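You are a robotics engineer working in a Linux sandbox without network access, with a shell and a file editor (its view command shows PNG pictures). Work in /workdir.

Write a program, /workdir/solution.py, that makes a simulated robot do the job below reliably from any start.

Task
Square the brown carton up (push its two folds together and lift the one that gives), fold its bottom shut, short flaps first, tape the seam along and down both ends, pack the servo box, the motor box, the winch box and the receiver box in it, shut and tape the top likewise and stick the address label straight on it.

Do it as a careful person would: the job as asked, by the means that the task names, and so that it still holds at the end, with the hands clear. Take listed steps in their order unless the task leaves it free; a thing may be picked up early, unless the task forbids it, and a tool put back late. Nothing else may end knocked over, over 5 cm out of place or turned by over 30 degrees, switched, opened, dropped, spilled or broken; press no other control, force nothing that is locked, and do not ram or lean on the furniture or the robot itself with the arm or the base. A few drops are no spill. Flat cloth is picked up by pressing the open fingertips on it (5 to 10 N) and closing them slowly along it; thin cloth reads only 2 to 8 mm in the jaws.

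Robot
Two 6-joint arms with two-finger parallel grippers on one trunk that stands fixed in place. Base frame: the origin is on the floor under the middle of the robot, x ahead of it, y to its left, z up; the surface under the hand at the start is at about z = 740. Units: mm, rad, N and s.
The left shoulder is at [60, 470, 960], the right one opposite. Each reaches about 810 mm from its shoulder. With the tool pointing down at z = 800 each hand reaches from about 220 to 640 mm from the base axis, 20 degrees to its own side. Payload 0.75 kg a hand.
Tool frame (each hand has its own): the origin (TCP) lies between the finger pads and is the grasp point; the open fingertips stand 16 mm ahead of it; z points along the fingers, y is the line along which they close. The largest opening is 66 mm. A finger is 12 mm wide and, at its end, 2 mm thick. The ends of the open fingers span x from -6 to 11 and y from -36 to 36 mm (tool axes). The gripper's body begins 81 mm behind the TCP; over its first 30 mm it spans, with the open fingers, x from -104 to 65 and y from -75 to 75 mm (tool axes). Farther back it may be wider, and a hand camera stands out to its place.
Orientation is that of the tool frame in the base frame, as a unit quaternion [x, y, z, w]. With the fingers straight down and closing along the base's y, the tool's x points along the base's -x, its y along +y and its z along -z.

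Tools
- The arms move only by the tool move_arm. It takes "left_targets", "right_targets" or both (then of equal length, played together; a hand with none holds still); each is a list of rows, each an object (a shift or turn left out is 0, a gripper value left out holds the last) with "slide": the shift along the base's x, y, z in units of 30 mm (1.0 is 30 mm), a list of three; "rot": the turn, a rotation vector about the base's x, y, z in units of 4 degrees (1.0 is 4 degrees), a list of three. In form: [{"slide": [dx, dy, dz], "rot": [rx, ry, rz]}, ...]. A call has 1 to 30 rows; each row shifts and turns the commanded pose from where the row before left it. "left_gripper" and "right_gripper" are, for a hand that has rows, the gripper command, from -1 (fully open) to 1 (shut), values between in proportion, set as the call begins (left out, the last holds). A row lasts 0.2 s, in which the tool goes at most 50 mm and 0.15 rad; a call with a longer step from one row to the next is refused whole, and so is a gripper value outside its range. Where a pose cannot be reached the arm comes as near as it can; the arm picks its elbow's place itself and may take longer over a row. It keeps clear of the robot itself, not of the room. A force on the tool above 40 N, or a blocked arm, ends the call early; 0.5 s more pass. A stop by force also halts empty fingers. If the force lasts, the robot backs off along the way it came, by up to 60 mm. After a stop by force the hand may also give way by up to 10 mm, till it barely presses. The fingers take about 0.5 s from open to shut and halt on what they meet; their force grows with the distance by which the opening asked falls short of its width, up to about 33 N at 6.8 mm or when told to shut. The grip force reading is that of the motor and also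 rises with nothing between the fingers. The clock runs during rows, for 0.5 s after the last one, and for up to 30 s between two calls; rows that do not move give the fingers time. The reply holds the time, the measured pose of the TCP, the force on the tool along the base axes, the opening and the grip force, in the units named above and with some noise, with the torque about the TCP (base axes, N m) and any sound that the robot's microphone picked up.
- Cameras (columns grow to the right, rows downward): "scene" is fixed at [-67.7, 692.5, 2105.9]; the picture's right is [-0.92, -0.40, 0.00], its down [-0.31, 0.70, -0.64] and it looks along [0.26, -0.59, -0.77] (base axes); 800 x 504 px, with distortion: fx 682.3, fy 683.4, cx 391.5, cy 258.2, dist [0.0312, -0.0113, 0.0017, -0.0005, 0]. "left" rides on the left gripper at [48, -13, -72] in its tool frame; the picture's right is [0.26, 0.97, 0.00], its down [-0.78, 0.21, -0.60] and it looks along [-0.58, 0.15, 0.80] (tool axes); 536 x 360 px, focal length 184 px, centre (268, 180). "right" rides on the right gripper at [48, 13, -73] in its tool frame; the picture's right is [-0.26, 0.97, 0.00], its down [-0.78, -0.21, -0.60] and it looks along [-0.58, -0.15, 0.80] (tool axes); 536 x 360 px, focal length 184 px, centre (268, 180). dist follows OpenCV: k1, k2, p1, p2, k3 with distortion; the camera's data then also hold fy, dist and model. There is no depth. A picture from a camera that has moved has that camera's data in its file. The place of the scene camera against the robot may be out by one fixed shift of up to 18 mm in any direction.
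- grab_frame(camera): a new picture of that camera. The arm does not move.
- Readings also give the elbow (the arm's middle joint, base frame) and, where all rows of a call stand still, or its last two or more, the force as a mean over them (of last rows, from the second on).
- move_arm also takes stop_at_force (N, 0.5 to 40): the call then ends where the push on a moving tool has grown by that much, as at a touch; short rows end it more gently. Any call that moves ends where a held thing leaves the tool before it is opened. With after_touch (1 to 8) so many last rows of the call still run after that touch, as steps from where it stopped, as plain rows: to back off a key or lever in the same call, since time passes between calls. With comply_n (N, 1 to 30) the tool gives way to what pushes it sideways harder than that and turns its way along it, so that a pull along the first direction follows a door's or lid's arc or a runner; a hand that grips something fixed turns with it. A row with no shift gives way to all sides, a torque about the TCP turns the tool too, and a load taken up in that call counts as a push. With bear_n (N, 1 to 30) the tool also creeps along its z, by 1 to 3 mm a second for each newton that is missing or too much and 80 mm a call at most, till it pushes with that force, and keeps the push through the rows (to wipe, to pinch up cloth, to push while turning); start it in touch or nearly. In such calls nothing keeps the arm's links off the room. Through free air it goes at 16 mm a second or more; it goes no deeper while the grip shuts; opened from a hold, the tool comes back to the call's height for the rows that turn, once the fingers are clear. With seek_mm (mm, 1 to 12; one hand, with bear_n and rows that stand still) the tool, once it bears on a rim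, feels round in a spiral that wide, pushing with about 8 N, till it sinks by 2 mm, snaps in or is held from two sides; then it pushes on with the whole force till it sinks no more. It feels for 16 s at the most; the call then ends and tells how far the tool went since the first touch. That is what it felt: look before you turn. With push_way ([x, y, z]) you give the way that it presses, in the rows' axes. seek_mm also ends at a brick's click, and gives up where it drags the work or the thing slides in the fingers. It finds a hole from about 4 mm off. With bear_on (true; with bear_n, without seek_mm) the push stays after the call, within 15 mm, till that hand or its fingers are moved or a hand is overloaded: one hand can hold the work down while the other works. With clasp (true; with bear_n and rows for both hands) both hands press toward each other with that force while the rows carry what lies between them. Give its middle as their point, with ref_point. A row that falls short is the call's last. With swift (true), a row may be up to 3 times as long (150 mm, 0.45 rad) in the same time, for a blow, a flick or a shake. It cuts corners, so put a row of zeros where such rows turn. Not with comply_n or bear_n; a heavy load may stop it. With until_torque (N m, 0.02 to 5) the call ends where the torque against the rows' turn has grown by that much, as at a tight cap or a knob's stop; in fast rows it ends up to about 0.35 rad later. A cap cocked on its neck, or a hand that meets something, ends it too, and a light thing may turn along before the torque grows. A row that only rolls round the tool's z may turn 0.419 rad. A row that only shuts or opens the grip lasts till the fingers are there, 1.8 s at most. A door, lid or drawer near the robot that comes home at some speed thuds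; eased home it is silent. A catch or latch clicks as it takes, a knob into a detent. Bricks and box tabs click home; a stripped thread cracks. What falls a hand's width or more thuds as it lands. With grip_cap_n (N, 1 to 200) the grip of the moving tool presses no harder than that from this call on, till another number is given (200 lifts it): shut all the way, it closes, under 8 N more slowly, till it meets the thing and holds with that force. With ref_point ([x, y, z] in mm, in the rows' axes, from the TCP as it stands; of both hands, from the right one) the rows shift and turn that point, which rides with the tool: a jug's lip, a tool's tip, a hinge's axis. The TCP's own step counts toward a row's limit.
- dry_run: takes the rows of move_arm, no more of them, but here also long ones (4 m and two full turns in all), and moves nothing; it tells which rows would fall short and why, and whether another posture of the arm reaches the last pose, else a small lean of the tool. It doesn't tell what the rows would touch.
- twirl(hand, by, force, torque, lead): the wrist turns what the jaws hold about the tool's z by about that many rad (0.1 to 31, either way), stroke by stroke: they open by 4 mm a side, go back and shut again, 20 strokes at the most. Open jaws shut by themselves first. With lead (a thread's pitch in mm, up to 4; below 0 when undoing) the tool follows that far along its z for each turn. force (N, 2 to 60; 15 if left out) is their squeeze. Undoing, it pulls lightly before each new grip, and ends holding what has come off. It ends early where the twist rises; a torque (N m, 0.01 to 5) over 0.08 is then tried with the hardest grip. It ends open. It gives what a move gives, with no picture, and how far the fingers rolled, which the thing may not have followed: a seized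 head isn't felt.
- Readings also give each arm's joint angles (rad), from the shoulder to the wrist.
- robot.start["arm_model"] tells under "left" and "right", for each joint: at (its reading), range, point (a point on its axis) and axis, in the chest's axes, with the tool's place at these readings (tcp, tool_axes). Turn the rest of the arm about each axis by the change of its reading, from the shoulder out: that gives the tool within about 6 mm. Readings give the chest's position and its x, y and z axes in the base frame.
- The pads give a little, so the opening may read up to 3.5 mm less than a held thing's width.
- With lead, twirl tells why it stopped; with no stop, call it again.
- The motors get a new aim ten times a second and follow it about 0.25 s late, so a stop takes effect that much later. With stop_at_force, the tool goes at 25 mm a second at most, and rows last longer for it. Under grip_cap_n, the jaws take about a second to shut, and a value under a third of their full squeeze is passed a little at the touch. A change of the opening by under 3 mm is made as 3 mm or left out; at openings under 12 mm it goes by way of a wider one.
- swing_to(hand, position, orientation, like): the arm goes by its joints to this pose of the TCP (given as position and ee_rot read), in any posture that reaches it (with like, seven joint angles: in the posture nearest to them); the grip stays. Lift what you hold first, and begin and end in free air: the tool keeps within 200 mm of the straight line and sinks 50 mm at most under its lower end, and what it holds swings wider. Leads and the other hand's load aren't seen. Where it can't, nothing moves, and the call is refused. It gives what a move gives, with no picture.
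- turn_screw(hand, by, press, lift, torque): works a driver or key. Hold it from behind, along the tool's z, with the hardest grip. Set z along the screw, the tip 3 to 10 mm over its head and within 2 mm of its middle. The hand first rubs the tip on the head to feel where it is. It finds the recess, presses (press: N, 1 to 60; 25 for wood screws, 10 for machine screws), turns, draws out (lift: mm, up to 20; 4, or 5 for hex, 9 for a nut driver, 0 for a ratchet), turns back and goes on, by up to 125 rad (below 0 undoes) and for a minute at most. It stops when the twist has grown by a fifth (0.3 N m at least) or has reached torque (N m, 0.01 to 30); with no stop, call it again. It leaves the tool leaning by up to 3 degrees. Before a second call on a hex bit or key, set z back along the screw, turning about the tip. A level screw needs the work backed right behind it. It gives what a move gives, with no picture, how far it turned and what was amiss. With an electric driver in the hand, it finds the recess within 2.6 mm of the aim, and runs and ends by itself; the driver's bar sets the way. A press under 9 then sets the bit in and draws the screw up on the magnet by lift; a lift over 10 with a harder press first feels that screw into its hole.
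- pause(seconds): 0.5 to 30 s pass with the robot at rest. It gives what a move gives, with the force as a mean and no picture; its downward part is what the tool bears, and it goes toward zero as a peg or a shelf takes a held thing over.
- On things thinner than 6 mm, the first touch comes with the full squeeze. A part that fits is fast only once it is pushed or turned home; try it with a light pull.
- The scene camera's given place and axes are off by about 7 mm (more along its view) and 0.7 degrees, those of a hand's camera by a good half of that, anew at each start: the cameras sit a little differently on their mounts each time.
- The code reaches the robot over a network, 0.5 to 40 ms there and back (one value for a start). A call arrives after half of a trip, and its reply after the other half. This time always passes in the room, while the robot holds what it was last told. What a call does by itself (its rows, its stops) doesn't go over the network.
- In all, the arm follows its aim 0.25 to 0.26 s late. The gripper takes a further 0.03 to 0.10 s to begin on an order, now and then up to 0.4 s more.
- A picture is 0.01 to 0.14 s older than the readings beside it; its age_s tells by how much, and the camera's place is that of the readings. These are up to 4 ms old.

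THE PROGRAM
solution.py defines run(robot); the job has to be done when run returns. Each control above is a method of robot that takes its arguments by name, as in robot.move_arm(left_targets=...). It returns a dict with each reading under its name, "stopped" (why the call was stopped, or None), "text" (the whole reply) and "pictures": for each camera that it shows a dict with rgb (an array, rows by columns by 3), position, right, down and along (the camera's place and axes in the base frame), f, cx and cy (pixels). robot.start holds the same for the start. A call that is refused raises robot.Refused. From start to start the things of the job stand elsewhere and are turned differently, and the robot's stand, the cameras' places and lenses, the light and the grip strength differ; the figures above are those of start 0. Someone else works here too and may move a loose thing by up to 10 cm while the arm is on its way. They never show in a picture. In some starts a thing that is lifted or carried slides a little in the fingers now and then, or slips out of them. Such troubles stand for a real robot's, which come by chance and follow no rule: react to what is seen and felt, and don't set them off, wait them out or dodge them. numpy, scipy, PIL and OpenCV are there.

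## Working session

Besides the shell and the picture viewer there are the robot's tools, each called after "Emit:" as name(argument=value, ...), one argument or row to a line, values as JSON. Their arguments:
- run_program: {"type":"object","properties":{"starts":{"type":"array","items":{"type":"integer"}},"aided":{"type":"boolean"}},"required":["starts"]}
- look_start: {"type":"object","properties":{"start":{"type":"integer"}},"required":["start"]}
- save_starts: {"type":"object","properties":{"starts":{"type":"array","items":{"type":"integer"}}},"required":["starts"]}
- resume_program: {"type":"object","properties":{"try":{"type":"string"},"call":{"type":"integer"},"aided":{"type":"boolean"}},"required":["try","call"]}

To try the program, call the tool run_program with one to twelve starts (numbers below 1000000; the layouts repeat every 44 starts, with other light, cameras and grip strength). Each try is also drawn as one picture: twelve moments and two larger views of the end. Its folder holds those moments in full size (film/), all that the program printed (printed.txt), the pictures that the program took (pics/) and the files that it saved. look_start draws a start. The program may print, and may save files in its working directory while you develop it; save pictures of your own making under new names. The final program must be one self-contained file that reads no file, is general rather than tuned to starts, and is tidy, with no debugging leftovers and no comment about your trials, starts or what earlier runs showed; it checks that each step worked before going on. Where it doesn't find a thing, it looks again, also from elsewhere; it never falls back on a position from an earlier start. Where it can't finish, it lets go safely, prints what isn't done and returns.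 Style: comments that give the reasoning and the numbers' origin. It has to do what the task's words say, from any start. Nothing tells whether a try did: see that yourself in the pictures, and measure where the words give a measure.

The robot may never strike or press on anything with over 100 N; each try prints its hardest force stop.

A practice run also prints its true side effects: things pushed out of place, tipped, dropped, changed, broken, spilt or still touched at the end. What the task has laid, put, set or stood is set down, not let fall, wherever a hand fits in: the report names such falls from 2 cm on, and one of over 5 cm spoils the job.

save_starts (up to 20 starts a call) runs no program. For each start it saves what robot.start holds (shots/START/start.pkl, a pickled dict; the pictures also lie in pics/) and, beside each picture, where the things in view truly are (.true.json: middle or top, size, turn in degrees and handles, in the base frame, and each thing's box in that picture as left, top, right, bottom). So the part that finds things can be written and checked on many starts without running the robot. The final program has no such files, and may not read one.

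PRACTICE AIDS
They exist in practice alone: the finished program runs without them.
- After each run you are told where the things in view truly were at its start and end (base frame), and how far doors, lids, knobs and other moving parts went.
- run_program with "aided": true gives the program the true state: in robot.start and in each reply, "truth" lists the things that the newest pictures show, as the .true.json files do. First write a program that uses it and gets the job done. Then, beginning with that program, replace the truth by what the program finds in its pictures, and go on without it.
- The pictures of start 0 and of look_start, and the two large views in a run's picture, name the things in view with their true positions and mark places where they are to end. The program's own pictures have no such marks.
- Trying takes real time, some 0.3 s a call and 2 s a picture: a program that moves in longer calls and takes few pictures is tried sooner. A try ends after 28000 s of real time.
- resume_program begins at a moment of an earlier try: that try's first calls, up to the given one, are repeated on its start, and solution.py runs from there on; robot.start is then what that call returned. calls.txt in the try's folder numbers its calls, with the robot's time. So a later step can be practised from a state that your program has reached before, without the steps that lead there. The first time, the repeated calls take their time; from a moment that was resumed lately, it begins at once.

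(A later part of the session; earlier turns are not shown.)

```bash
cd /workdir && cat src/p1_geom.py src/p2_arm.py src/p3_room.py
```

```text
from copy import copy
from functools import lru_cache
from itertools import product

import numpy as np
import cv2
from scipy.spatial import ConvexHull
from scipy.spatial.transform import Rotation as Rot

# ---------------------------------------------------------------- geometry

TABLE = 740.0
X, Y, Z = np.eye(3)
RAD = np.pi / 180


def vec(*a):
    return np.array(a, float)


def unit(v):
    v = np.asarray(v, float)
    return v / np.linalg.norm(v)


def rx(a):
    c, s = np.cos(a), np.sin(a)
    return np.array([[1, 0, 0], [0, c, -s], [0, s, c]])


def ry(a):
    c, s = np.cos(a), np.sin(a)
    return np.array([[c, 0, s], [0, 1, 0], [-s, 0, c]])


def rz(a):
    c, s = np.cos(a), np.sin(a)
    return np.array([[c, -s, 0], [s, c, 0], [0, 0, 1]])


def turn(w):
    return cv2.Rodrigues(np.asarray(w, float))[0]


def turn_of(R):
    return Rot.from_matrix(R).as_rotvec()


def frame(z, x=None, y=None):
    """Axes with z as given and x (or y) as near as can be to the hint."""
    z = unit(z)
    if x is not None:
        x = unit(x - z * np.dot(x, z))
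        return np.column_stack([x, np.cross(z, x), z])
    y = unit(y - z * np.dot(y, z))
    return np.column_stack([np.cross(y, z), y, z])


class Pose:
    """A rigid placement: pose @ pose composes, pose(points) carries points over."""

    def __init__(self, p=(0, 0, 0), R=None):
        self.p = np.array(p, float)
        self.R = np.eye(3) if R is None else np.array(R, float)

    def __call__(self, points):
        return np.asarray(points, float) @ self.R.T + self.p

    def __matmul__(self, other):
        return Pose(self(other.p), self.R @ other.R)

    def inv(self):
        return Pose(-self.R.T @ self.p, self.R.T)

    def local(self, points):
        return (np.asarray(points, float) - self.p) @ self.R

    def shifted(self, d):
        return Pose(self.p + d, self.R)

    def toward(self, other, t):
        return Pose(self.p + t * (other.p - self.p), turn(t * turn_of(other.R @ self.R.T)) @ self.R)

    def gap(self, other):
        return np.linalg.norm(other.p - self.p), np.linalg.norm(turn_of(other.R @ self.R.T))

    @property
    def yaw(self):
        return np.arctan2(self.R[1, 0], self.R[0, 0])


def placed(point, R, at):
    """The pose with axes R whose own point `point` lies at `at`."""
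    return Pose(np.asarray(at, float) - R @ np.asarray(point, float), R)


DOWN = frame(-Z, x=-X)
TIP = vec(2, 0, 16)     # the middle between the fingertips, in the tool frame


def lean(toward, tilt, roll):
    """Tool axes: tilted from straight down toward a bearing, in degrees. Roll 0 has the camera below."""
    return rz(toward * RAD) @ ry(-tilt * RAD) @ DOWN @ rz(roll * RAD)


def leans(towards, tilts, rolls, axes=np.eye(3)):
    return [axes @ lean(*angles) for angles in product(towards, tilts, rolls)]

# ---------------------------------------------------------------- the arms' kinematics

SIDE = {'left': 1, 'right': -1}
# Links and joint ranges as in robot.start["arm_model"], without its fixed third joint.
UPPER, FORE, HAND = vec(60, 0, 300), 300.0, 200.0
Q_LOW = vec(-3.054, -1.815, 0.035, -3.054, -1.832, -3.054)
Q_HIGH = vec(3.054, 1.221, 3.106, 3.054, 2.199, 3.054)


def shoulder(hand):
    return vec(60, 470 * SIDE[hand], 960)


def chain(hand, q):
    """Tool pose, elbow and wrist for six joint angles; the left arm mirrors the right."""
    m = -SIDE[hand]
    R = rz(m * q[0]) @ ry(q[1])
    elbow = shoulder(hand) + R @ UPPER
    R = R @ ry(q[2])
    wrist = elbow + R[:, 2] * FORE
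    R = R @ rz(m * q[3]) @ ry(q[4]) @ rz(m * q[5])
    return Pose(wrist + R[:, 2] * HAND, R), elbow, wrist


def forward(hand, q):
    return chain(hand, q)[0]


def inverse(hand, pose):
    """Both wrist postures for a tool pose, and by how many mm the arm is short of full stretch."""
    m = -SIDE[hand]
    d = pose.p - pose.R[:, 2] * HAND - shoulder(hand)
    upper, r = np.linalg.norm(UPPER), np.linalg.norm(d)
    bend = np.arccos(np.clip((r * r - upper ** 2 - FORE ** 2) / (2 * upper * FORE), -1, 1))
    crank = np.arctan2(UPPER[0], UPPER[2])
    yaw = np.arctan2(d[1], d[0])
    q2 = (np.arctan2(np.hypot(d[0], d[1]), d[2]) - crank
          - np.arctan2(FORE * np.sin(bend), upper + FORE * np.cos(bend)))
    M = (rz(yaw) @ ry(q2 + bend + crank)).T @ pose.R
    postures = [vec(m * yaw, q2, bend + crank, m * np.arctan2(s * M[1, 2], s * M[0, 2]),
                    s * np.arccos(np.clip(M[2, 2], -1, 1)), m * np.arctan2(s * M[2, 1], -s * M[2, 0]))
                for s in (1, -1)]
    return postures, upper + FORE - r


def follow(hand, pose, near):
    """The posture for a pose that lies next to `near`, with the rolls unwrapped."""
    postures = [near + (q - near + np.pi) % (2 * np.pi) - np.pi for q in inverse(hand, pose)[0]]
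    return min(postures, key=lambda q: np.abs(q - near).sum())


def joint_room(q):
    return min((q - Q_LOW).min(), (Q_HIGH - q).min())


def jacobian(hand, q, point=TIP):
    """How a point of the tool moves (mm) and the tool turns, for a radian of each joint."""
    here = forward(hand, q)
    moved = [forward(hand, q + 1e-4 * e) for e in np.eye(6)]
    return np.array([np.r_[m(point) - here(point), turn_of(m.R @ here.R.T)] for m in moved]) / 1e-4

# ---------------------------------------------------------------- moving

class Trouble(Exception):
    """A step cannot be done or did not work."""


# Friction lets each joint trail its aim by about this much. The aim is led by the same amount in
# the way the joint moves; a little too small a lead converges, too large a one would hunt.
LEAD = vec(0.2, 1.0, 0.75, 0.12, 0.38, 0.15) * RAD
STIFF = vec(215, 215, 215, 80, 165, 80)      # N m a radian
OPEN = 66.0


class Arm:
    def __init__(self, hand):
        self.hand = hand
        self.offset = np.zeros(6)      # true joint angle minus its reading
        self.mount = Pose()            # the camera in the tool frame
        self.lag = np.zeros(6)         # aim minus reading
        self.goal = None               # the true pose last asked for
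        self.asked = OPEN              # the opening last asked for
        self.load = None               # balls round what it holds, in the tool frame

    def read(self, reply):
        h = self.hand
        shown = Pose(reply[h + '_position'], Rot.from_quat(reply[h + '_ee_rot']).as_matrix())
        self.shown = shown
        self.q = np.array(reply[h + '_joint angles'])[[0, 1, 3, 4, 5, 6]]
        self.width = reply[h + '_gripper_width']
        self.force = np.array(reply[h + '_wrist_force'])

    @property
    def joints(self):
        return self.q + self.offset

    @property
    def pose(self):
        return forward(self.hand, self.joints)

    def braced(self, pose, force, standing=False):
        """What to ask of the soft arm so that it is at `pose` while its tips push with `force`.

        While the arm stands, friction carries the load on its three pitch joints.
        """
        q = follow(self.hand, pose, self.joints)
        give = jacobian(self.hand, q)[:, :3] @ force / 1000 / STIFF
        return forward(self.hand, q + give * (vec(1, 0, 0, 1, 0, 1) if standing else 1))


class Body:
    """Both arms, commanded in true poses."""

    def __init__(self, robot):
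        self.robot = robot
        self.left, self.right = self.arms = Arm('left'), Arm('right')
        self.take(robot.start)
        for arm in self.arms:
            arm.goal = arm.pose

    def take(self, reply):
        self.reply = reply
        for arm in self.arms:
            arm.read(reply)

    def other(self, arm):
        return self.right if arm is self.left else self.left

    def play(self, tracks, press=(), grips=None, rest=0, lead=True, **options):
        """Runs one pose or posture a row for each arm in `tracks`; tells why it stopped, or None.

        An arm in `press` is meant to be held back by something, so its lag is taken as real. For
        a free arm any lag beyond the friction is a drift or a load, and is made up for.
        """
        count = max(len(t) for t in tracks.values())
        for first in range(0, count, 30 - rest):
            call, aims = dict(options), {}
            for arm, track in tracks.items():
                q, lag = arm.q, arm.lag
                before = forward(arm.hand, q + lag)
                rows = []
                for k in range(first, min(first + 30 - rest, count)):
                    to = track[min(k, len(track) - 1)]
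                    arm.goal = to if isinstance(to, Pose) else forward(arm.hand, to)
                    step = (follow(arm.hand, to, q + arm.offset) if isinstance(to, Pose) else to) - arm.offset - q
                    q = q + step
                    lag = np.clip(lag + 8 * step, -LEAD, LEAD) if lead else np.zeros(6)
                    aim = forward(arm.hand, q + lag)
                    slide, rot = aim.p - before.p, turn_of(aim.R @ before.R.T)
                    # A row may go 50 mm and 0.15 rad; what is left over goes into the next one.
                    part = min(1, 49 / (np.linalg.norm(slide) + 1e-9), 0.147 / (np.linalg.norm(rot) + 1e-9))
                    before = before.toward(aim, part)
                    rows.append({'slide': (part * slide / 30).tolist(), 'rot': (part * rot / (4 * RAD)).tolist()})
                aims[arm] = follow(arm.hand, before, q)
                call[arm.hand + '_targets'] = rows + [{'slide': [0, 0, 0]}] * rest
            for arm, width in (grips or {}).items():
                arm.asked = width
                call[arm.hand + '_gripper'] = float(np.clip(1 - 2 * width / OPEN, -1, 1))
            self.take(self.robot.move_arm(**call))
            stopped = self.reply['stopped']
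            for arm, aim in aims.items():
                lag = aim - arm.q
                arm.lag = np.zeros(6) if stopped else lag if arm in press else np.clip(lag, -LEAD, LEAD)
                if stopped:
                    arm.goal = arm.pose
            if stopped:
                return stopped
        return None

    def move(self, paths, step=30.0, **options):
        """Straight pieces through the given poses, the arms keeping time with each other."""
        tracks = {arm: [] for arm in paths}
        at = {arm: arm.goal if arm in options.get('press', ()) else arm.pose for arm in paths}
        for k in range(max(len(p) for p in paths.values())):
            to = {arm: path[min(k, len(path) - 1)] for arm, path in paths.items()}
            gaps = [at[arm].gap(to[arm]) for arm in paths]
            n = int(np.ceil(max(1, *[max(d / step, a / min(0.12, step / 150)) for d, a in gaps])))
            for arm in paths:
                tracks[arm] += [at[arm].toward(to[arm], (i + 1) / n) for i in range(n)]
            at = to
        return self.play(tracks, **options)

    def go(self, arm, *path, within=None, **options):
        """Moves one arm; with `within` it then corrects till it is that near (mm)."""
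        stopped = self.move({arm: path}, **options)
        for _ in range(4 if within else 0):
            d, a = arm.pose.gap(path[-1])
            if stopped or (d < within and a < within / 150):
                break
            stopped = self.move({arm: [path[-1]]})
        return stopped

    def push(self, arm, path, **options):
        """Moves one arm against something that holds it back."""
        if self.move({arm: path}, press=[arm], **options):
            raise Trouble('the %s hand was stopped' % arm.hand)

    def hands(self, widths, **options):
        """Sets the openings while the arms stand still."""
        call = {}
        for arm, width in widths.items():
            if width != arm.asked or options:
                arm.asked = width
                call[arm.hand + '_targets'] = [{'slide': [0, 0, 0]}] * 3
                call[arm.hand + '_gripper'] = float(np.clip(1 - 2 * width / OPEN, -1, 1))
        if call:
            self.take(self.robot.move_arm(**call, **options))

    def grip(self, arm, width, **options):
        self.hands({arm: width}, **options)
        return arm.width

# ---------------------------------------------------------------- what is in the way

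class Block:
    """A box: pose of its middle and its half sizes."""

    def __init__(self, pose, size):
        self.pose, self.half = pose, np.asarray(size, float) / 2

    def distance(self, points):
        d = np.abs(self.pose.local(points)) - self.half
        return np.linalg.norm(np.maximum(d, 0), axis=-1) + np.minimum(d.max(-1), 0)


def span(pose, low, high):
    """The block between two corners given in `pose`."""
    low, high = np.asarray(low, float), np.asarray(high, float)
    return Block(pose @ Pose((low + high) / 2), np.abs(high - low))


@lru_cache(maxsize=None)
def hand_balls(width):
    """The gripper as balls (x, y, z, radius) in the tool frame, from its data and its pictures."""
    balls = []
    for s in (1, -1):
        for z, half_x, r, gap in ((14.5, 4, 1.5, 0), (8, 5, 3, 0), (-3, 7, 4.5, 1), (-14, 8, 6.5, 2),
                                  (-27, 10, 9, 3), (-42, 14, 11, 4), (-56, 17, 11, 5), (-70, 14, 11, 5)):
            balls += [(2 + x, s * (width / 2 + gap + r), z, r) for x in (-half_x, half_x)]
    balls += [(x, y, -91, 13) for x in (-12, 12) for y in np.linspace(-64, 64, 7)]       # rail
    balls += [(52, y, -82, 15) for y in (-12, 12)]                                       # camera
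    balls += [(-45, 0, -128, 14)] + [(x, y, z, 17) for x, z in ((-70, -128), (-88, -118)) for y in (-9, 9)]
    balls += [(0, 0, z, 30) for z in (-125, -160, -195)]                                 # wrist
    return np.array(balls, float)


def arm_balls(hand, q, width, load=None):
    """Hand, load and links in the base frame."""
    tool, elbow, wrist = chain(hand, q)
    own = hand_balls(width) if load is None else np.vstack([hand_balls(width), load])
    t = np.linspace(0.1, 1, 7)[:, None]
    links = np.vstack([wrist + t * (elbow - wrist), elbow + t[:5] * (shoulder(hand) - elbow)])
    return np.vstack([np.column_stack([tool(own[:, :3]), own[:, 3]]),
                      np.column_stack([links, np.full(len(links), 42.0)])])


class Blocks:
    """Many blocks, asked at once."""

    def __init__(self, blocks):
        self.R = np.array([b.pose.R for b in blocks])
        self.p = np.array([b.pose.p @ b.pose.R for b in blocks])[:, None]
        self.half = np.array([b.half for b in blocks])[:, None]

    def clearance(self, balls):
        d = np.abs(balls[:, :3] @ self.R - self.p) - self.half
        return (np.sqrt((np.maximum(d, 0) ** 2).sum(-1)) + np.minimum(d.max(-1), 0) - balls[:, 3]).min()


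def clearance(balls, blocks):
    return Blocks(blocks).clearance(balls) if blocks else 999.0


def apart(a, b):
    return (np.linalg.norm(a[:, None, :3] - b[None, :, :3], axis=2) - a[:, None, 3] - b[None, :, 3]).min()


# ---------------------------------------------------------------- the carton

# Sizes between the creases, measured on the pictures. The carton's frame has its origin in the
# middle of the front wall's outer face; x runs from the bottom to the top, y along the wall to the
# left, z toward the back wall. Lying flat or squared up, its axes are about the robot's.
LONG, WIDE, HIGH, FLAP, CARD = 240.0, 170.0, 101.0, 85.0, 4.0
WALLS = ('front', 'left', 'back', 'right')


class Carton:
    """Its pose, the angle between front and left wall, and how far each flap is folded in."""

    def __init__(self, pose, shear=np.pi / 2, folds=None):
        self.pose, self.shear, self.folds = pose, shear, dict(folds or {})

    @staticmethod
    def standing(place, yaw, up, shear=np.pi / 2, folds=None):
        """On the table with the end `up` uppermost; at yaw 0 its left wall is on the left."""
        way = 1 if up == 'bottom' else -1
        foot = HIGH / 2 + (FLAP if up == 'bottom' else CARD)
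        R = rz(yaw) @ ry(way * np.pi / 2)
        return Carton(placed(Carton(Pose(), shear).middle + X * way * foot, R, vec(*place[:2], TABLE)), shear, folds)

    @property
    def middle(self):
        return self.pose([0, -WIDE / 2 * np.cos(self.shear), WIDE / 2 * np.sin(self.shear) + CARD / 2])

    @property
    def yaw(self):
        return np.arctan2(-self.pose.R[0, 1], self.pose.R[1, 1])

    @property
    def rim(self):
        """The middle of a standing carton's upper rim; x runs along the seam, away from the left arm."""
        along = self.pose.R[:, 1] * np.sign(self.pose.R[:, 1] @ vec(0.6, -0.8, 0))
        return Pose(self.middle + Z * HIGH / 2, frame(Z, x=along))

    def folded(self, folds):
        return Carton(self.pose, self.shear, {**self.folds, **folds})

    def plates(self):
        """Walls and flaps as name: (pose, length, height).

        A plate's y runs along its crease from the pose's origin, x away from it, z into the carton.
        """
        up = vec(0, -np.cos(self.shear), np.sin(self.shear)) * WIDE
        corners = [vec(0, -LONG / 2, CARD / 2), vec(0, LONG / 2, CARD / 2)]
        corners += [corners[1] + up, corners[0] + up]
        plates = {}
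        for k, wall in enumerate(WALLS):
            a, b = corners[k], corners[(k + 1) % 4]
            length, short = (WIDE, True) if k % 2 else (LONG, False)
            along = (b - a) / length
            middle = self.pose @ Pose((a + b) / 2, np.column_stack([X, along, vec(0, -along[2], along[1])]))
            plates[wall] = middle @ Pose((-HIGH / 2, 0, 0)), length, HIGH
            for end, R in (('top', np.eye(3)), ('bottom', rz(np.pi))):
                crease = Pose(R[:, 0] * (HIGH / 2 - CARD * short), R @ ry(-self.folds.get((wall, end), 0.0)))
                plates[wall, end] = middle @ crease, length - 5, FLAP
        return plates

    def plate(self, name):
        return self.plates()[name][0]

    def flap_toward(self, end, way):
        """The flap of that end on the side that faces `way`."""
        return max(((wall, end) for wall in WALLS), key=lambda flap: -self.plate(flap[0]).R[:, 2] @ way)

    def blocks(self, without=()):
        return [span(pose, (0, -length / 2, -CARD / 2), (height, length / 2, CARD / 2))
                for name, (pose, length, height) in self.plates().items() if name not in without]
```

```bash
cd /workdir && cat src/p4_plan.py src/lib.py
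```

```text
# ---------------------------------------------------------------- finding a way

def postures(hand, pose, room=0.1):
    """The postures that reach a pose with some room to the joints' stops."""
    both, slack = inverse(hand, pose)
    return [q for q in both if joint_room(q) > room] if slack > 4 else []


def traced(hand, q, poses, room=0.06):
    """The postures along poses, starting next to q; None if the arm cannot follow them."""
    track = []
    for pose in poses:
        before, q = q, follow(hand, pose, q)
        if inverse(hand, pose)[1] < 3 or joint_room(q) < room or (track and np.abs(q - before).max() > 0.9):
            return None
        track.append(q)
    return track


def between(poses, step=25.0):
    """The poses with more of them put in between."""
    out = [poses[0]]
    for a, b in zip(poses, poses[1:]):
        d, angle = a.gap(b)
        n = int(np.ceil(max(1, d / step, angle * 200 / step)))
        out += [a.toward(b, (i + 1) / n) for i in range(n)]
    return out


class Space:
    """How clear an arm's postures are of the things, the table and the other arm."""

    def __init__(self, body, arm, blocks):
        other = body.other(arm)
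        self.hand, self.width, self.load = arm.hand, round(arm.width), arm.load
        self.other = arm_balls(other.hand, other.joints, round(other.width), other.load)
        self.blocks = Blocks(list(blocks) + [span(Pose(), (-400, -1200, 600), (1400, 1200, TABLE))]
                             + [span(Pose(), (-400, -700, 600), (175, 700, 820))]
                             + [span(Pose(shoulder(h)), (-100, -75, -250), (60, 75, -70)) for h in SIDE])

    def room(self, q):
        balls = arm_balls(self.hand, q, self.width, self.load)
        return min(self.blocks.clearance(balls), apart(balls, self.other) - 10)

    def free(self, a, b, need):
        """Whether the straight way in the joints keeps the clearance that `need` asks for."""
        n = int(np.abs(b - a) @ REACH / 18) + 2
        steps = (a + t * (b - a) for t in np.random.default_rng(0).permutation(np.linspace(0, 1, n)))
        return all(self.room(q) >= need(q) for q in steps)

    def way(self, a, b, margin):
        """Postures from a to b. Near ends that are tight themselves the margin is eased."""
        ends = [(q, self.room(q) - 1.5) for q in (a, b)]

        def need(q):
            return min([margin] + [r + 0.08 * max(0, np.abs(q - e) @ REACH - 30) for e, r in ends])

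        rng = np.random.default_rng(1)
        trees = [[(a, None)], [(b, None)]]
        path = [a, b] if self.free(a, b, need) else None
        for k in range(2500):
            if path:
                break
            mine, theirs = trees[k % 2], trees[1 - k % 2]
            aim = mine[rng.integers(len(mine))][0] + rng.normal(size=6) * rng.choice([25, 60, 130]) / REACH
            if k % 3 == 0:
                here = forward(self.hand, mine[-1][0])
                aim = follow(self.hand, here.shifted(Z * rng.uniform(20, 120) - here.R[:, 2] * rng.uniform(0, 60)),
                             mine[-1][0])
            near = min(mine, key=lambda node: np.abs(node[0] - aim) @ REACH)
            if joint_room(aim) < 0.1 or aim[4] * np.sign(a[4]) < 0.25 or not self.free(near[0], aim, need):
                continue
            mine.append((aim, near))
            meet = min(theirs, key=lambda node: np.abs(node[0] - aim) @ REACH)
            if self.free(aim, meet[0], need):
                halves = [[], []]
                for half, node in zip(halves, (mine[-1], meet)):
                    while node:
                        half.append(node[0])
                        node = node[1]
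                path = (halves[0][::-1] + halves[1])[::1 if k % 2 == 0 else -1]
        if not path:
            raise Trouble('the %s arm finds no free way' % self.hand)
        short = [0]
        while short[-1] < len(path) - 1:
            i = short[-1]
            short.append(next(j for j in range(len(path) - 1, i, -1)
                              if j == i + 1 or self.free(path[i], path[j], need)))
        return [path[i] for i in short]

    def gate(self, a, b, margin):
        """A posture between a and b with room to swing the wrist through straight."""
        level = a[4] / (a[4] - b[4])
        for lift in (0, 0.25, 0.5):
            for t in sorted(np.linspace(0, 1, 7), key=lambda t: abs(t - level)):
                ends = [a + t * (b - a) - vec(0, lift, 0, 0, 0, 0) for _ in range(2)]
                ends[0][4], ends[1][4] = 0.35 * np.sign(a[4]), 0.35 * np.sign(b[4])
                if joint_room(ends[0]) > 0.1 and self.free(*ends, lambda q: margin + 10):
                    return ends[0]
        raise Trouble('the %s arm has no room to turn its wrist over' % self.hand)


# About how far the hand's parts go, in mm, for a radian of each joint.
REACH = vec(550, 550, 450, 180, 250, 110)


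def swing(body, arm, way, step=35.0):
    """Moves the arm through these postures, straight in its joints."""
    track = []
    for a, b in zip(way, way[1:]):
        poses = [forward(arm.hand, a + t * (b - a)) for t in np.linspace(0, 1, 9)]
        d, angle = np.max([p.gap(n) for p, n in zip(poses, poses[1:])], axis=0) * 8
        n = int(np.ceil(max(1, d / step, angle * 280 / step, np.abs(b - a).max() * 250 / step)))
        track += [a + (b - a) * (i + 1) / n for i in range(n)]
    if body.play({arm: track}):
        raise Trouble('the %s arm met something on its way' % arm.hand)


def retreat(body, arm, *shifts, step=18.0):
    """Takes the fingertips away by these steps. Where the wrist would come straight or to a stop, it is kept stiff."""
    way = [arm.joints]
    for shift in shifts:
        n = int(np.linalg.norm(shift) / 20) + 1
        for _ in range(n):
            before = way[-1]
            aim = forward(arm.hand, before).shifted(shift / n)
            q = follow(arm.hand, aim, before)
            if (q[4] * np.sign(before[4]) < min(0.3, abs(before[4])) or joint_room(q) < min(0.08, joint_room(before))
                    or inverse(arm.hand, aim)[1] < 8):
                q = before.copy()
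                for _ in range(5):
                    J = jacobian(arm.hand, q)[:3, :3]
                    q[:3] += np.linalg.solve(J @ J.T + 900 * np.eye(3), J @ (aim(TIP) - forward(arm.hand, q)(TIP)))
            way.append(q)
    swing(body, arm, way, step + 3)


def travel(body, arm, goal, blocks, margin=22.0, within=None, step=35.0):
    """Takes the arm round the things to a posture, or to a pose in the nearest posture."""
    if isinstance(goal, Pose):
        choice = postures(arm.hand, goal)
        if not choice:
            raise Trouble('the %s arm cannot reach its place' % arm.hand)
        goal = min(choice, key=lambda q: np.abs(q - arm.joints) @ REACH)
    space = Space(body, arm, blocks)

    # Next to a straight wrist the tool's poses do not tell the two rolls apart. So the wrist goes
    # through straight in a call of its own, with nothing else moving, and the outcome is checked.
    for attempt in range(4):
        if arm.joints[4] * goal[4] > 0:
            break
        if attempt == 3:
            raise Trouble('the %s wrist does not turn over' % arm.hand)
        swing(body, arm, space.way(arm.joints, space.gate(arm.joints, goal, margin), margin), step)
        swing(body, arm, [arm.joints, arm.joints * vec(1, 1, 1, 1, -1, 1)], step)
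    swing(body, arm, space.way(arm.joints, goal, margin), step)
    if within:
        end = forward(arm.hand, goal)
        if max(np.multiply(arm.pose.gap(end), (1, 150))) > within:
            body.go(arm, end, within=within)


def choose(body, arm, options, blocks, work=(), beyond=(), enough=15.0, step=30.0):
    """The best of several lists of poses, with the posture to begin it in and its clearance.

    `blocks` must be kept clear of all along; `work` is what the fingers are meant to touch, so only
    the rest of the hand must keep clear of it, and only in the first two poses. Poses `beyond`
    the path's end need only be within reach.
    """
    space = Space(body, arm, blocks)
    work = Blocks(work) if work else None
    width = round(arm.width)
    best = None
    for poses in options:
        for q in postures(arm.hand, poses[0]):
            dense = between(poses, step)
            track = traced(arm.hand, q, dense)
            if not track or not traced(arm.hand, track[-1], between([poses[-1], *beyond], step)):
                continue
            # Soft joints track badly at full stretch, next to a stop and with a straight wrist.
            score = -np.abs(q - arm.joints) @ REACH / 700
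            score -= max(0, 35 - min(inverse(arm.hand, p)[1] for p in poses)) / 4
            score -= max(0, 0.3 - min(joint_room(t) for t in track)) * 25
            score -= max(0, 0.4 - min(abs(t[4]) for t in track)) * 50
            room = enough
            for k, t in enumerate(track):
                if best and score + room < best[0]:
                    break
                balls = arm_balls(arm.hand, t, width, arm.load)
                body_balls = balls[balls[:, 3] > 6]
                room = min(room, space.blocks.clearance(body_balls), apart(balls, space.other) - 5)
                if work and k <= len(between(poses[:2], step)) - 1:
                    room = min(room, work.clearance(balls[balls[:, 3] > 11.5]))
            if not best or score + room > best[0]:
                best = score + room, poses, q, room
    if not best:
        raise Trouble('the %s arm has no posture for its next step' % arm.hand)
    return best[1:]


def possible(plan, cases):
    """What `plan` gives for those cases that it can deal with."""
    found = []
    for case in cases:
        try:
            found.append(plan(case))
        except Trouble as trouble:
            last = trouble
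    if not found:
        raise last
    return found
# development loader and harness: all parts in one namespace
import glob as _g, os as _o, pickle, time, sys, re as _re, copy as _copy
for _f in sorted(_g.glob('/workdir/src/p[0-9]*.py')):
    exec(compile(open(_f).read(), _f, 'exec'), globals())
np.set_printoptions(precision=1, suppress=True, linewidth=170)
OFFS={1:{'right':[-0.83,1.17,-1.28,1.17,2.34,-2.11],'left':[-1.23,-0.33,-0.03,2.79,0.33,0.36]},
      5:{'right':[-0.73,-1.26,1.22,2.45,-1.4,1.3],'left':[0.54,0.81,-0.94,-2.27,0.45,-0.82]}}
def I(v): return str(np.round(v).astype(int).tolist()).replace(' ','')
def load(f): return pickle.load(open(f,'rb'))
TR={}; FRESH={}
class Spy:
    """counts calls, keeps the truth, prints odd lines"""
    def __init__(s,robot,n=0): s.r=robot; s.n=n; s.start=robot.start; s.Refused=robot.Refused; s.see(robot.start)
    def see(s,r):
        FRESH.clear(); FRESH.update({t['name']:t for t in r.get('truth',[])}); TR.update(FRESH)
    def __getattr__(s,k):
        def f(**a):
            s.n+=1; r=getattr(s.r,k)(**a); s.see(r)
            if k!='grab_frame':
                for l in r.get('text','').split('\n'):
                    if l.startswith('stopped'): l=l[:75]+' L%s R%s'%(np.round(r['left_wrist_force']),np.round(r['right_wrist_force']))
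                    if l.strip() and not l.startswith(('left','right','chest','time_s','stops so far')): print(f'   >>{s.n}',l[:200],flush=True)
            return r
        return f
def tfit(T):
    W={n.split()[2]:t for n,t in T.items() if n.endswith('wall')}
    th=[t['now'] if w!='back' else 180-t['now'] for w,t in W.items()]
    th=(th[0] if th else TR['brown carton left wall']['now'])*RAD
    folds={(w,e):TR.get(f'brown carton {w} {e} flap',{'now':0})['now']*RAD for w in WALLS for e in ('top','bottom')}
    pl=Carton(Pose(),th,folds).plates(); A=[];B=[]
    for n,t in T.items():
        k=n.split()[2:]
        if n=='brown carton': key='front'
        elif n.endswith('wall'): key=k[0]
        elif n.endswith('flap'): key=(k[0],k[1])
        else: continue
        p,l,h=pl[key]; A.append(p([h/2,0,0])); B.append(t['centre'])
    A=np.array(A);B=np.array(B,float)
    if th<10*RAD: return Carton(tpose(TR['brown carton'],740),th,folds)
    R=Rot.align_vectors(B-B.mean(0),A-A.mean(0))[0].as_matrix()
    return Carton(Pose(B.mean(0)-R@A.mean(0),R),th,folds)
def tpose(t,z=None):
    c=np.array(t['centre'],float)
    if z is not None: c[2]=z
    return Pose(c,rz((t['yaw']+90)*RAD))
def tblock(t): return Block(tpose(t),np.array(t['size'])[[1,0,2]])
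def tall(job):
    T={}
    for c in ('scene','right','left'):
        job.body.robot.grab_frame(camera=c); T.update(FRESH)
        if sum(n.endswith('flap') for n in T)>=7: break
    return T
def cs(c): return f"C{I(c.middle)} yaw {c.yaw/RAD:.0f} pitch {np.arcsin(np.clip(-c.pose.R[2,0],-1,1))/RAD:.0f} W{c.shear/RAD:.0f} "+' '.join(f'{k[0][0]}{k[1][0]}={v/RAD:.0f}' for k,v in c.folds.items() if abs(v)>1.5*RAD)
def true_carton(job):
    job.carton=tfit(tall(job)); print('  see',cs(job.carton),flush=True)
def note(job,tag):
    s=f'  {job.body.robot.n} {tag}'
    job.body.robot.grab_frame(camera='scene'); t=FRESH.get('red tape gun')
    if job.gun_held and t:
        K=job.carton.rim; c=K.local(t['centre']); d=c-K.local(t['handles'][0])
        gx=unit(ry(np.arctan2(16.7,93))@d); gy=np.cross(-Y,gx)
        s+=f" roller {(c+141.5*gx-50.5*gy).round()} beta {np.arctan2(-gx[2],gx[0])/RAD:.0f}"
    K=job.carton.rim if abs(job.carton.pose.R[2,0])>.9 else Pose()
    for a in job.body.arms: s+=f" {a.hand[0].upper()}{I(K.local(a.pose(TIP)))} F{I(a.force@K.R)}"
    if sum(n.startswith('brown carton') for n in FRESH)>=4: s+=' '+cs(tfit(FRESH))
    print(s,flush=True)
Job.note=note
def unlean(R):
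    z=R[:,2]; az=np.arctan2(z[1],z[0])/RAD; t=np.arccos(np.clip(-z[2],-1,1))/RAD; M=lean(az,t,0).T@R
    return round(az),round(t),round(np.arctan2(M[1,0],M[0,0])/RAD)
LOUD=False
_enter=Job.enter
def _ent(job,arm,plan):
    r=plan; print('  ',arm.hand,'room',round(r[2]),unlean(r[0][0].R),'slack',round(min(inverse(arm.hand,p)[1] for p in r[0])),'q5',round(r[1][4],1),flush=True); return _enter(job,arm,plan)
Job.enter=_ent
_choose=choose
def choose(body,arm,*a,**k):
    t=time.time(); r=_choose(body,arm,*a,**k)
    if LOUD: print('  ',arm.hand,'room',round(r[2]),unlean(r[0][0].R),'slack',round(min(inverse(arm.hand,p)[1] for p in r[0])),'q5',round(r[1][4],1),f'{time.time()-t:.1f}s',flush=True)
    return r
def shot(job,c,name):
    pic=job.body.robot.grab_frame(camera=c)['pictures'][c]; cv2.imwrite(name+'.png',pic['rgb'][:,:,::-1])
    pickle.dump((pic,dict(FRESH),{k:v for k,v in job.body.reply.items() if k!='pictures'}),open(name+'.pkl','wb')); return pic
def campose(pic): return Pose(pic['position'],np.column_stack([pic['right'],pic['down'],pic['along']]))
def rectify(pic,cam,plane,x0,x1,y0,y1,s=3,step=20):
    u,v=np.meshgrid(np.arange(x0,x1,1/s),np.arange(y1,y0,-1/s))
    P=cam.local(plane(np.stack([u,v,0*u],-1)))
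    z=np.where(P[...,2]>1,P[...,2],1e-3)
    m=cv2.remap(np.ascontiguousarray(pic['rgb'][:,:,::-1]),(pic['f']*P[...,0]/z+pic['cx']).astype('f4'),(pic['f']*P[...,1]/z+pic['cy']).astype('f4'),cv2.INTER_CUBIC)
    o=m.copy()
    for x in range(int(np.ceil(x0/step))*step,int(x1),step): cv2.line(o,(int((x-x0)*s),0),(int((x-x0)*s),9999),(0,255,0),1); cv2.putText(m,str(x),(int((x-x0)*s),12),0,.4,(0,255,255))
    for y in range(int(np.ceil(y0/step))*step,int(y1),step): cv2.line(o,(0,int((y1-y)*s)),(9999,int((y1-y)*s)),(0,255,0),1); cv2.putText(m,str(y),(0,int((y1-y)*s)),0,.4,(0,255,255))
    return cv2.addWeighted(m,.8,o,.2,0)
def save(job,tag):
    """checkpoint: the job's state, named after the call it follows"""
    body=job.body; r=body.robot
    body.take(r.pause(seconds=0.5)); body.robot=None; rep=body.reply; body.reply=None
    pickle.dump((job,dict(TR)),open(f'ck_{r.n}.pkl','wb')); body.robot=r; body.reply=rep
    print(f'== {tag}: call {r.n} t={rep["time_s"]}',flush=True)
def restore(robot,run,n):
    job,T=load(_g.glob(f'/workdir/runs/{run}_*/ck_{n}.pkl')[0]); TR.update(T)
    job.body.robot=Spy(robot,n); job.body.take(robot.start); return job
GOODS=('servo','motor','winch','receiver')
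def truejob(robot,start=1):
    job=Job(Spy(robot))
    for a in job.body.arms: a.offset=np.array(OFFS[start][a.hand])*RAD; a.goal=a.pose
    TR.setdefault('red tape gun',dict(centre=[467,-516,769],yaw=4))
    t=TR['red tape gun']; job.gun=Pose(t['centre'],rz(t['yaw']*RAD))
    job.board=tblock(TR['goods board']); job.label=tpose(TR['address label'])
    job.goods={n:tblock(TR[n+' box']) for n in GOODS}; job.carton=Carton(tpose(TR['brown carton'],740),2*RAD)
    return job
class Mock:
    """kinematic stand-in: perfect tracking, no physics"""
    class Refused(Exception): pass
    def __init__(s,q=None):
        s.q={'left':vec(0.981,0.712,0.579,0,1.866,0.977),'right':vec(0.206,0.126,1.677,0,1.349,0.202)}
        LEAD[:]=0; s.q.update(q or {}); s.w={'left':66.,'right':66.}; s.t=0; s.n=0; s.start=s.reply(); s.shut=2.2
    def reply(s):
        r={'time_s':round(s.t,1),'stopped':None,'text':'','pictures':{}}
        for h in SIDE:
            P=forward(h,s.q[h]); r[h+'_position']=P.p; r[h+'_ee_rot']=Rot.from_matrix(P.R).as_quat()
            r[h+'_joint angles']=np.insert(s.q[h],2,0); r[h+'_gripper_width']=s.w[h]; r[h+'_wrist_force']=np.zeros(3)
        return r
    def move_arm(s,**k):
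        s.n+=1
        for h in SIDE:
            rows=k.get(h+'_targets') or []
            P=forward(h,s.q[h])
            for row in rows:
                P=Pose(P.p+30*np.array(row.get('slide',[0,0,0])),turn(4*RAD*np.array(row.get('rot',[0,0,0]),float))@P.R)
                s.q[h]=follow(h,P,s.q[h])
                if joint_room(s.q[h])<0 or inverse(h,P)[1]<0: print('  MOCK: out of reach',h,P.p,s.q[h].round(2))
            if h+'_gripper' in k: s.w[h]=max(s.shut if h=='right' else 0,(1-k[h+'_gripper'])*33)
        if getattr(s,'job',None):
            B=[arm_balls(a.hand,s.q[a.hand],round(s.w[a.hand]),a.load) for a in s.job.body.arms]; d=apart(*B)
            if d<12: print('  MOCK: arms',round(d),'apart at',s.n)
        s.t+=.5+.2*max(len(k.get(h+'_targets') or []) for h in SIDE)
        return s.reply()
    def pause(s,seconds): s.t+=seconds; return s.reply()
def mockjob(cx,cy,dc=(0,0,0),dg=(20,-405,8)):
    job=Job(Mock()); job.label=Pose([cx+124,cy+230,815]); B=Pose([cx-55,cy+255,744.5])
    job.board=Block(B,(190,200,9)); job.gun=Pose([cx+dg[0],cy+dg[1],769],rz(dg[2]*RAD))
    job.goods={n:Block(B@Pose([x,y,4.5+s[2]/2]),s) for n,x,y,s in (('servo',-47,50,(48,66,32)),('motor',-47,-50,(44,68,40)),('winch',47,50,(46,64,36)),('receiver',47,-50,(44,60,24)))}
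    job.carton=Carton(Pose([cx+dc[0],cy+dc[1],740],rz(dc[2]*RAD)),2*RAD)
    job.body.robot.job=job; Job.see_carton=lambda s:None; Job.note=lambda s,t:None
    return job
def why(hand,q,width,blocks,minr=6,load=None):
    B=arm_balls(hand,q,width,load); B=B[B[:,3]>minr]; out=[]
    for i,k in enumerate(blocks):
        d=k.distance(B[:,:3])-B[:,3]; j=d.argmin(); out.append((round(d[j]),i,forward(hand,q).local(B[j,:3]).round().tolist()))
    return sorted(out,key=lambda o:o[0])[:2]
def true_gun(job):
    job.body.robot.grab_frame(camera='scene'); t=FRESH['red tape gun']; T=job.right.pose
    G=T@GUN_GRIP.inv(); d=G.local(t['centre'])-G.local(t['handles'][0]); d=unit(rz(-np.arctan2(16.7,93))@d)
    G=Pose(t['centre'],G.R@turn(np.cross(X,d))); job.gun_grip=G.inv()@T
    print('  gun grip',job.gun_grip.p.round(),'turn',(np.cross(X,d)/RAD).round(1))
def look(job,arm,point,dist,views,axes=np.eye(3)):
    s=-SIDE[arm.hand]; M=Pose((48,13*s,-72),frame((-0.58,-0.15*s,0.8),x=(-0.26*s,0.97,0)))
    opts=[]
    for b,t in views:
        for r in (0,90,180,270):
            R=axes@lean(b,t,r); P=Pose(point-R[:,2]*dist,R)@M.inv(); opts.append([P,P])
    job.reach(arm,opts,job.everything(),[])
exec(compile(open('/workdir/src/dv.py').read(),'dv','exec'),globals())
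```

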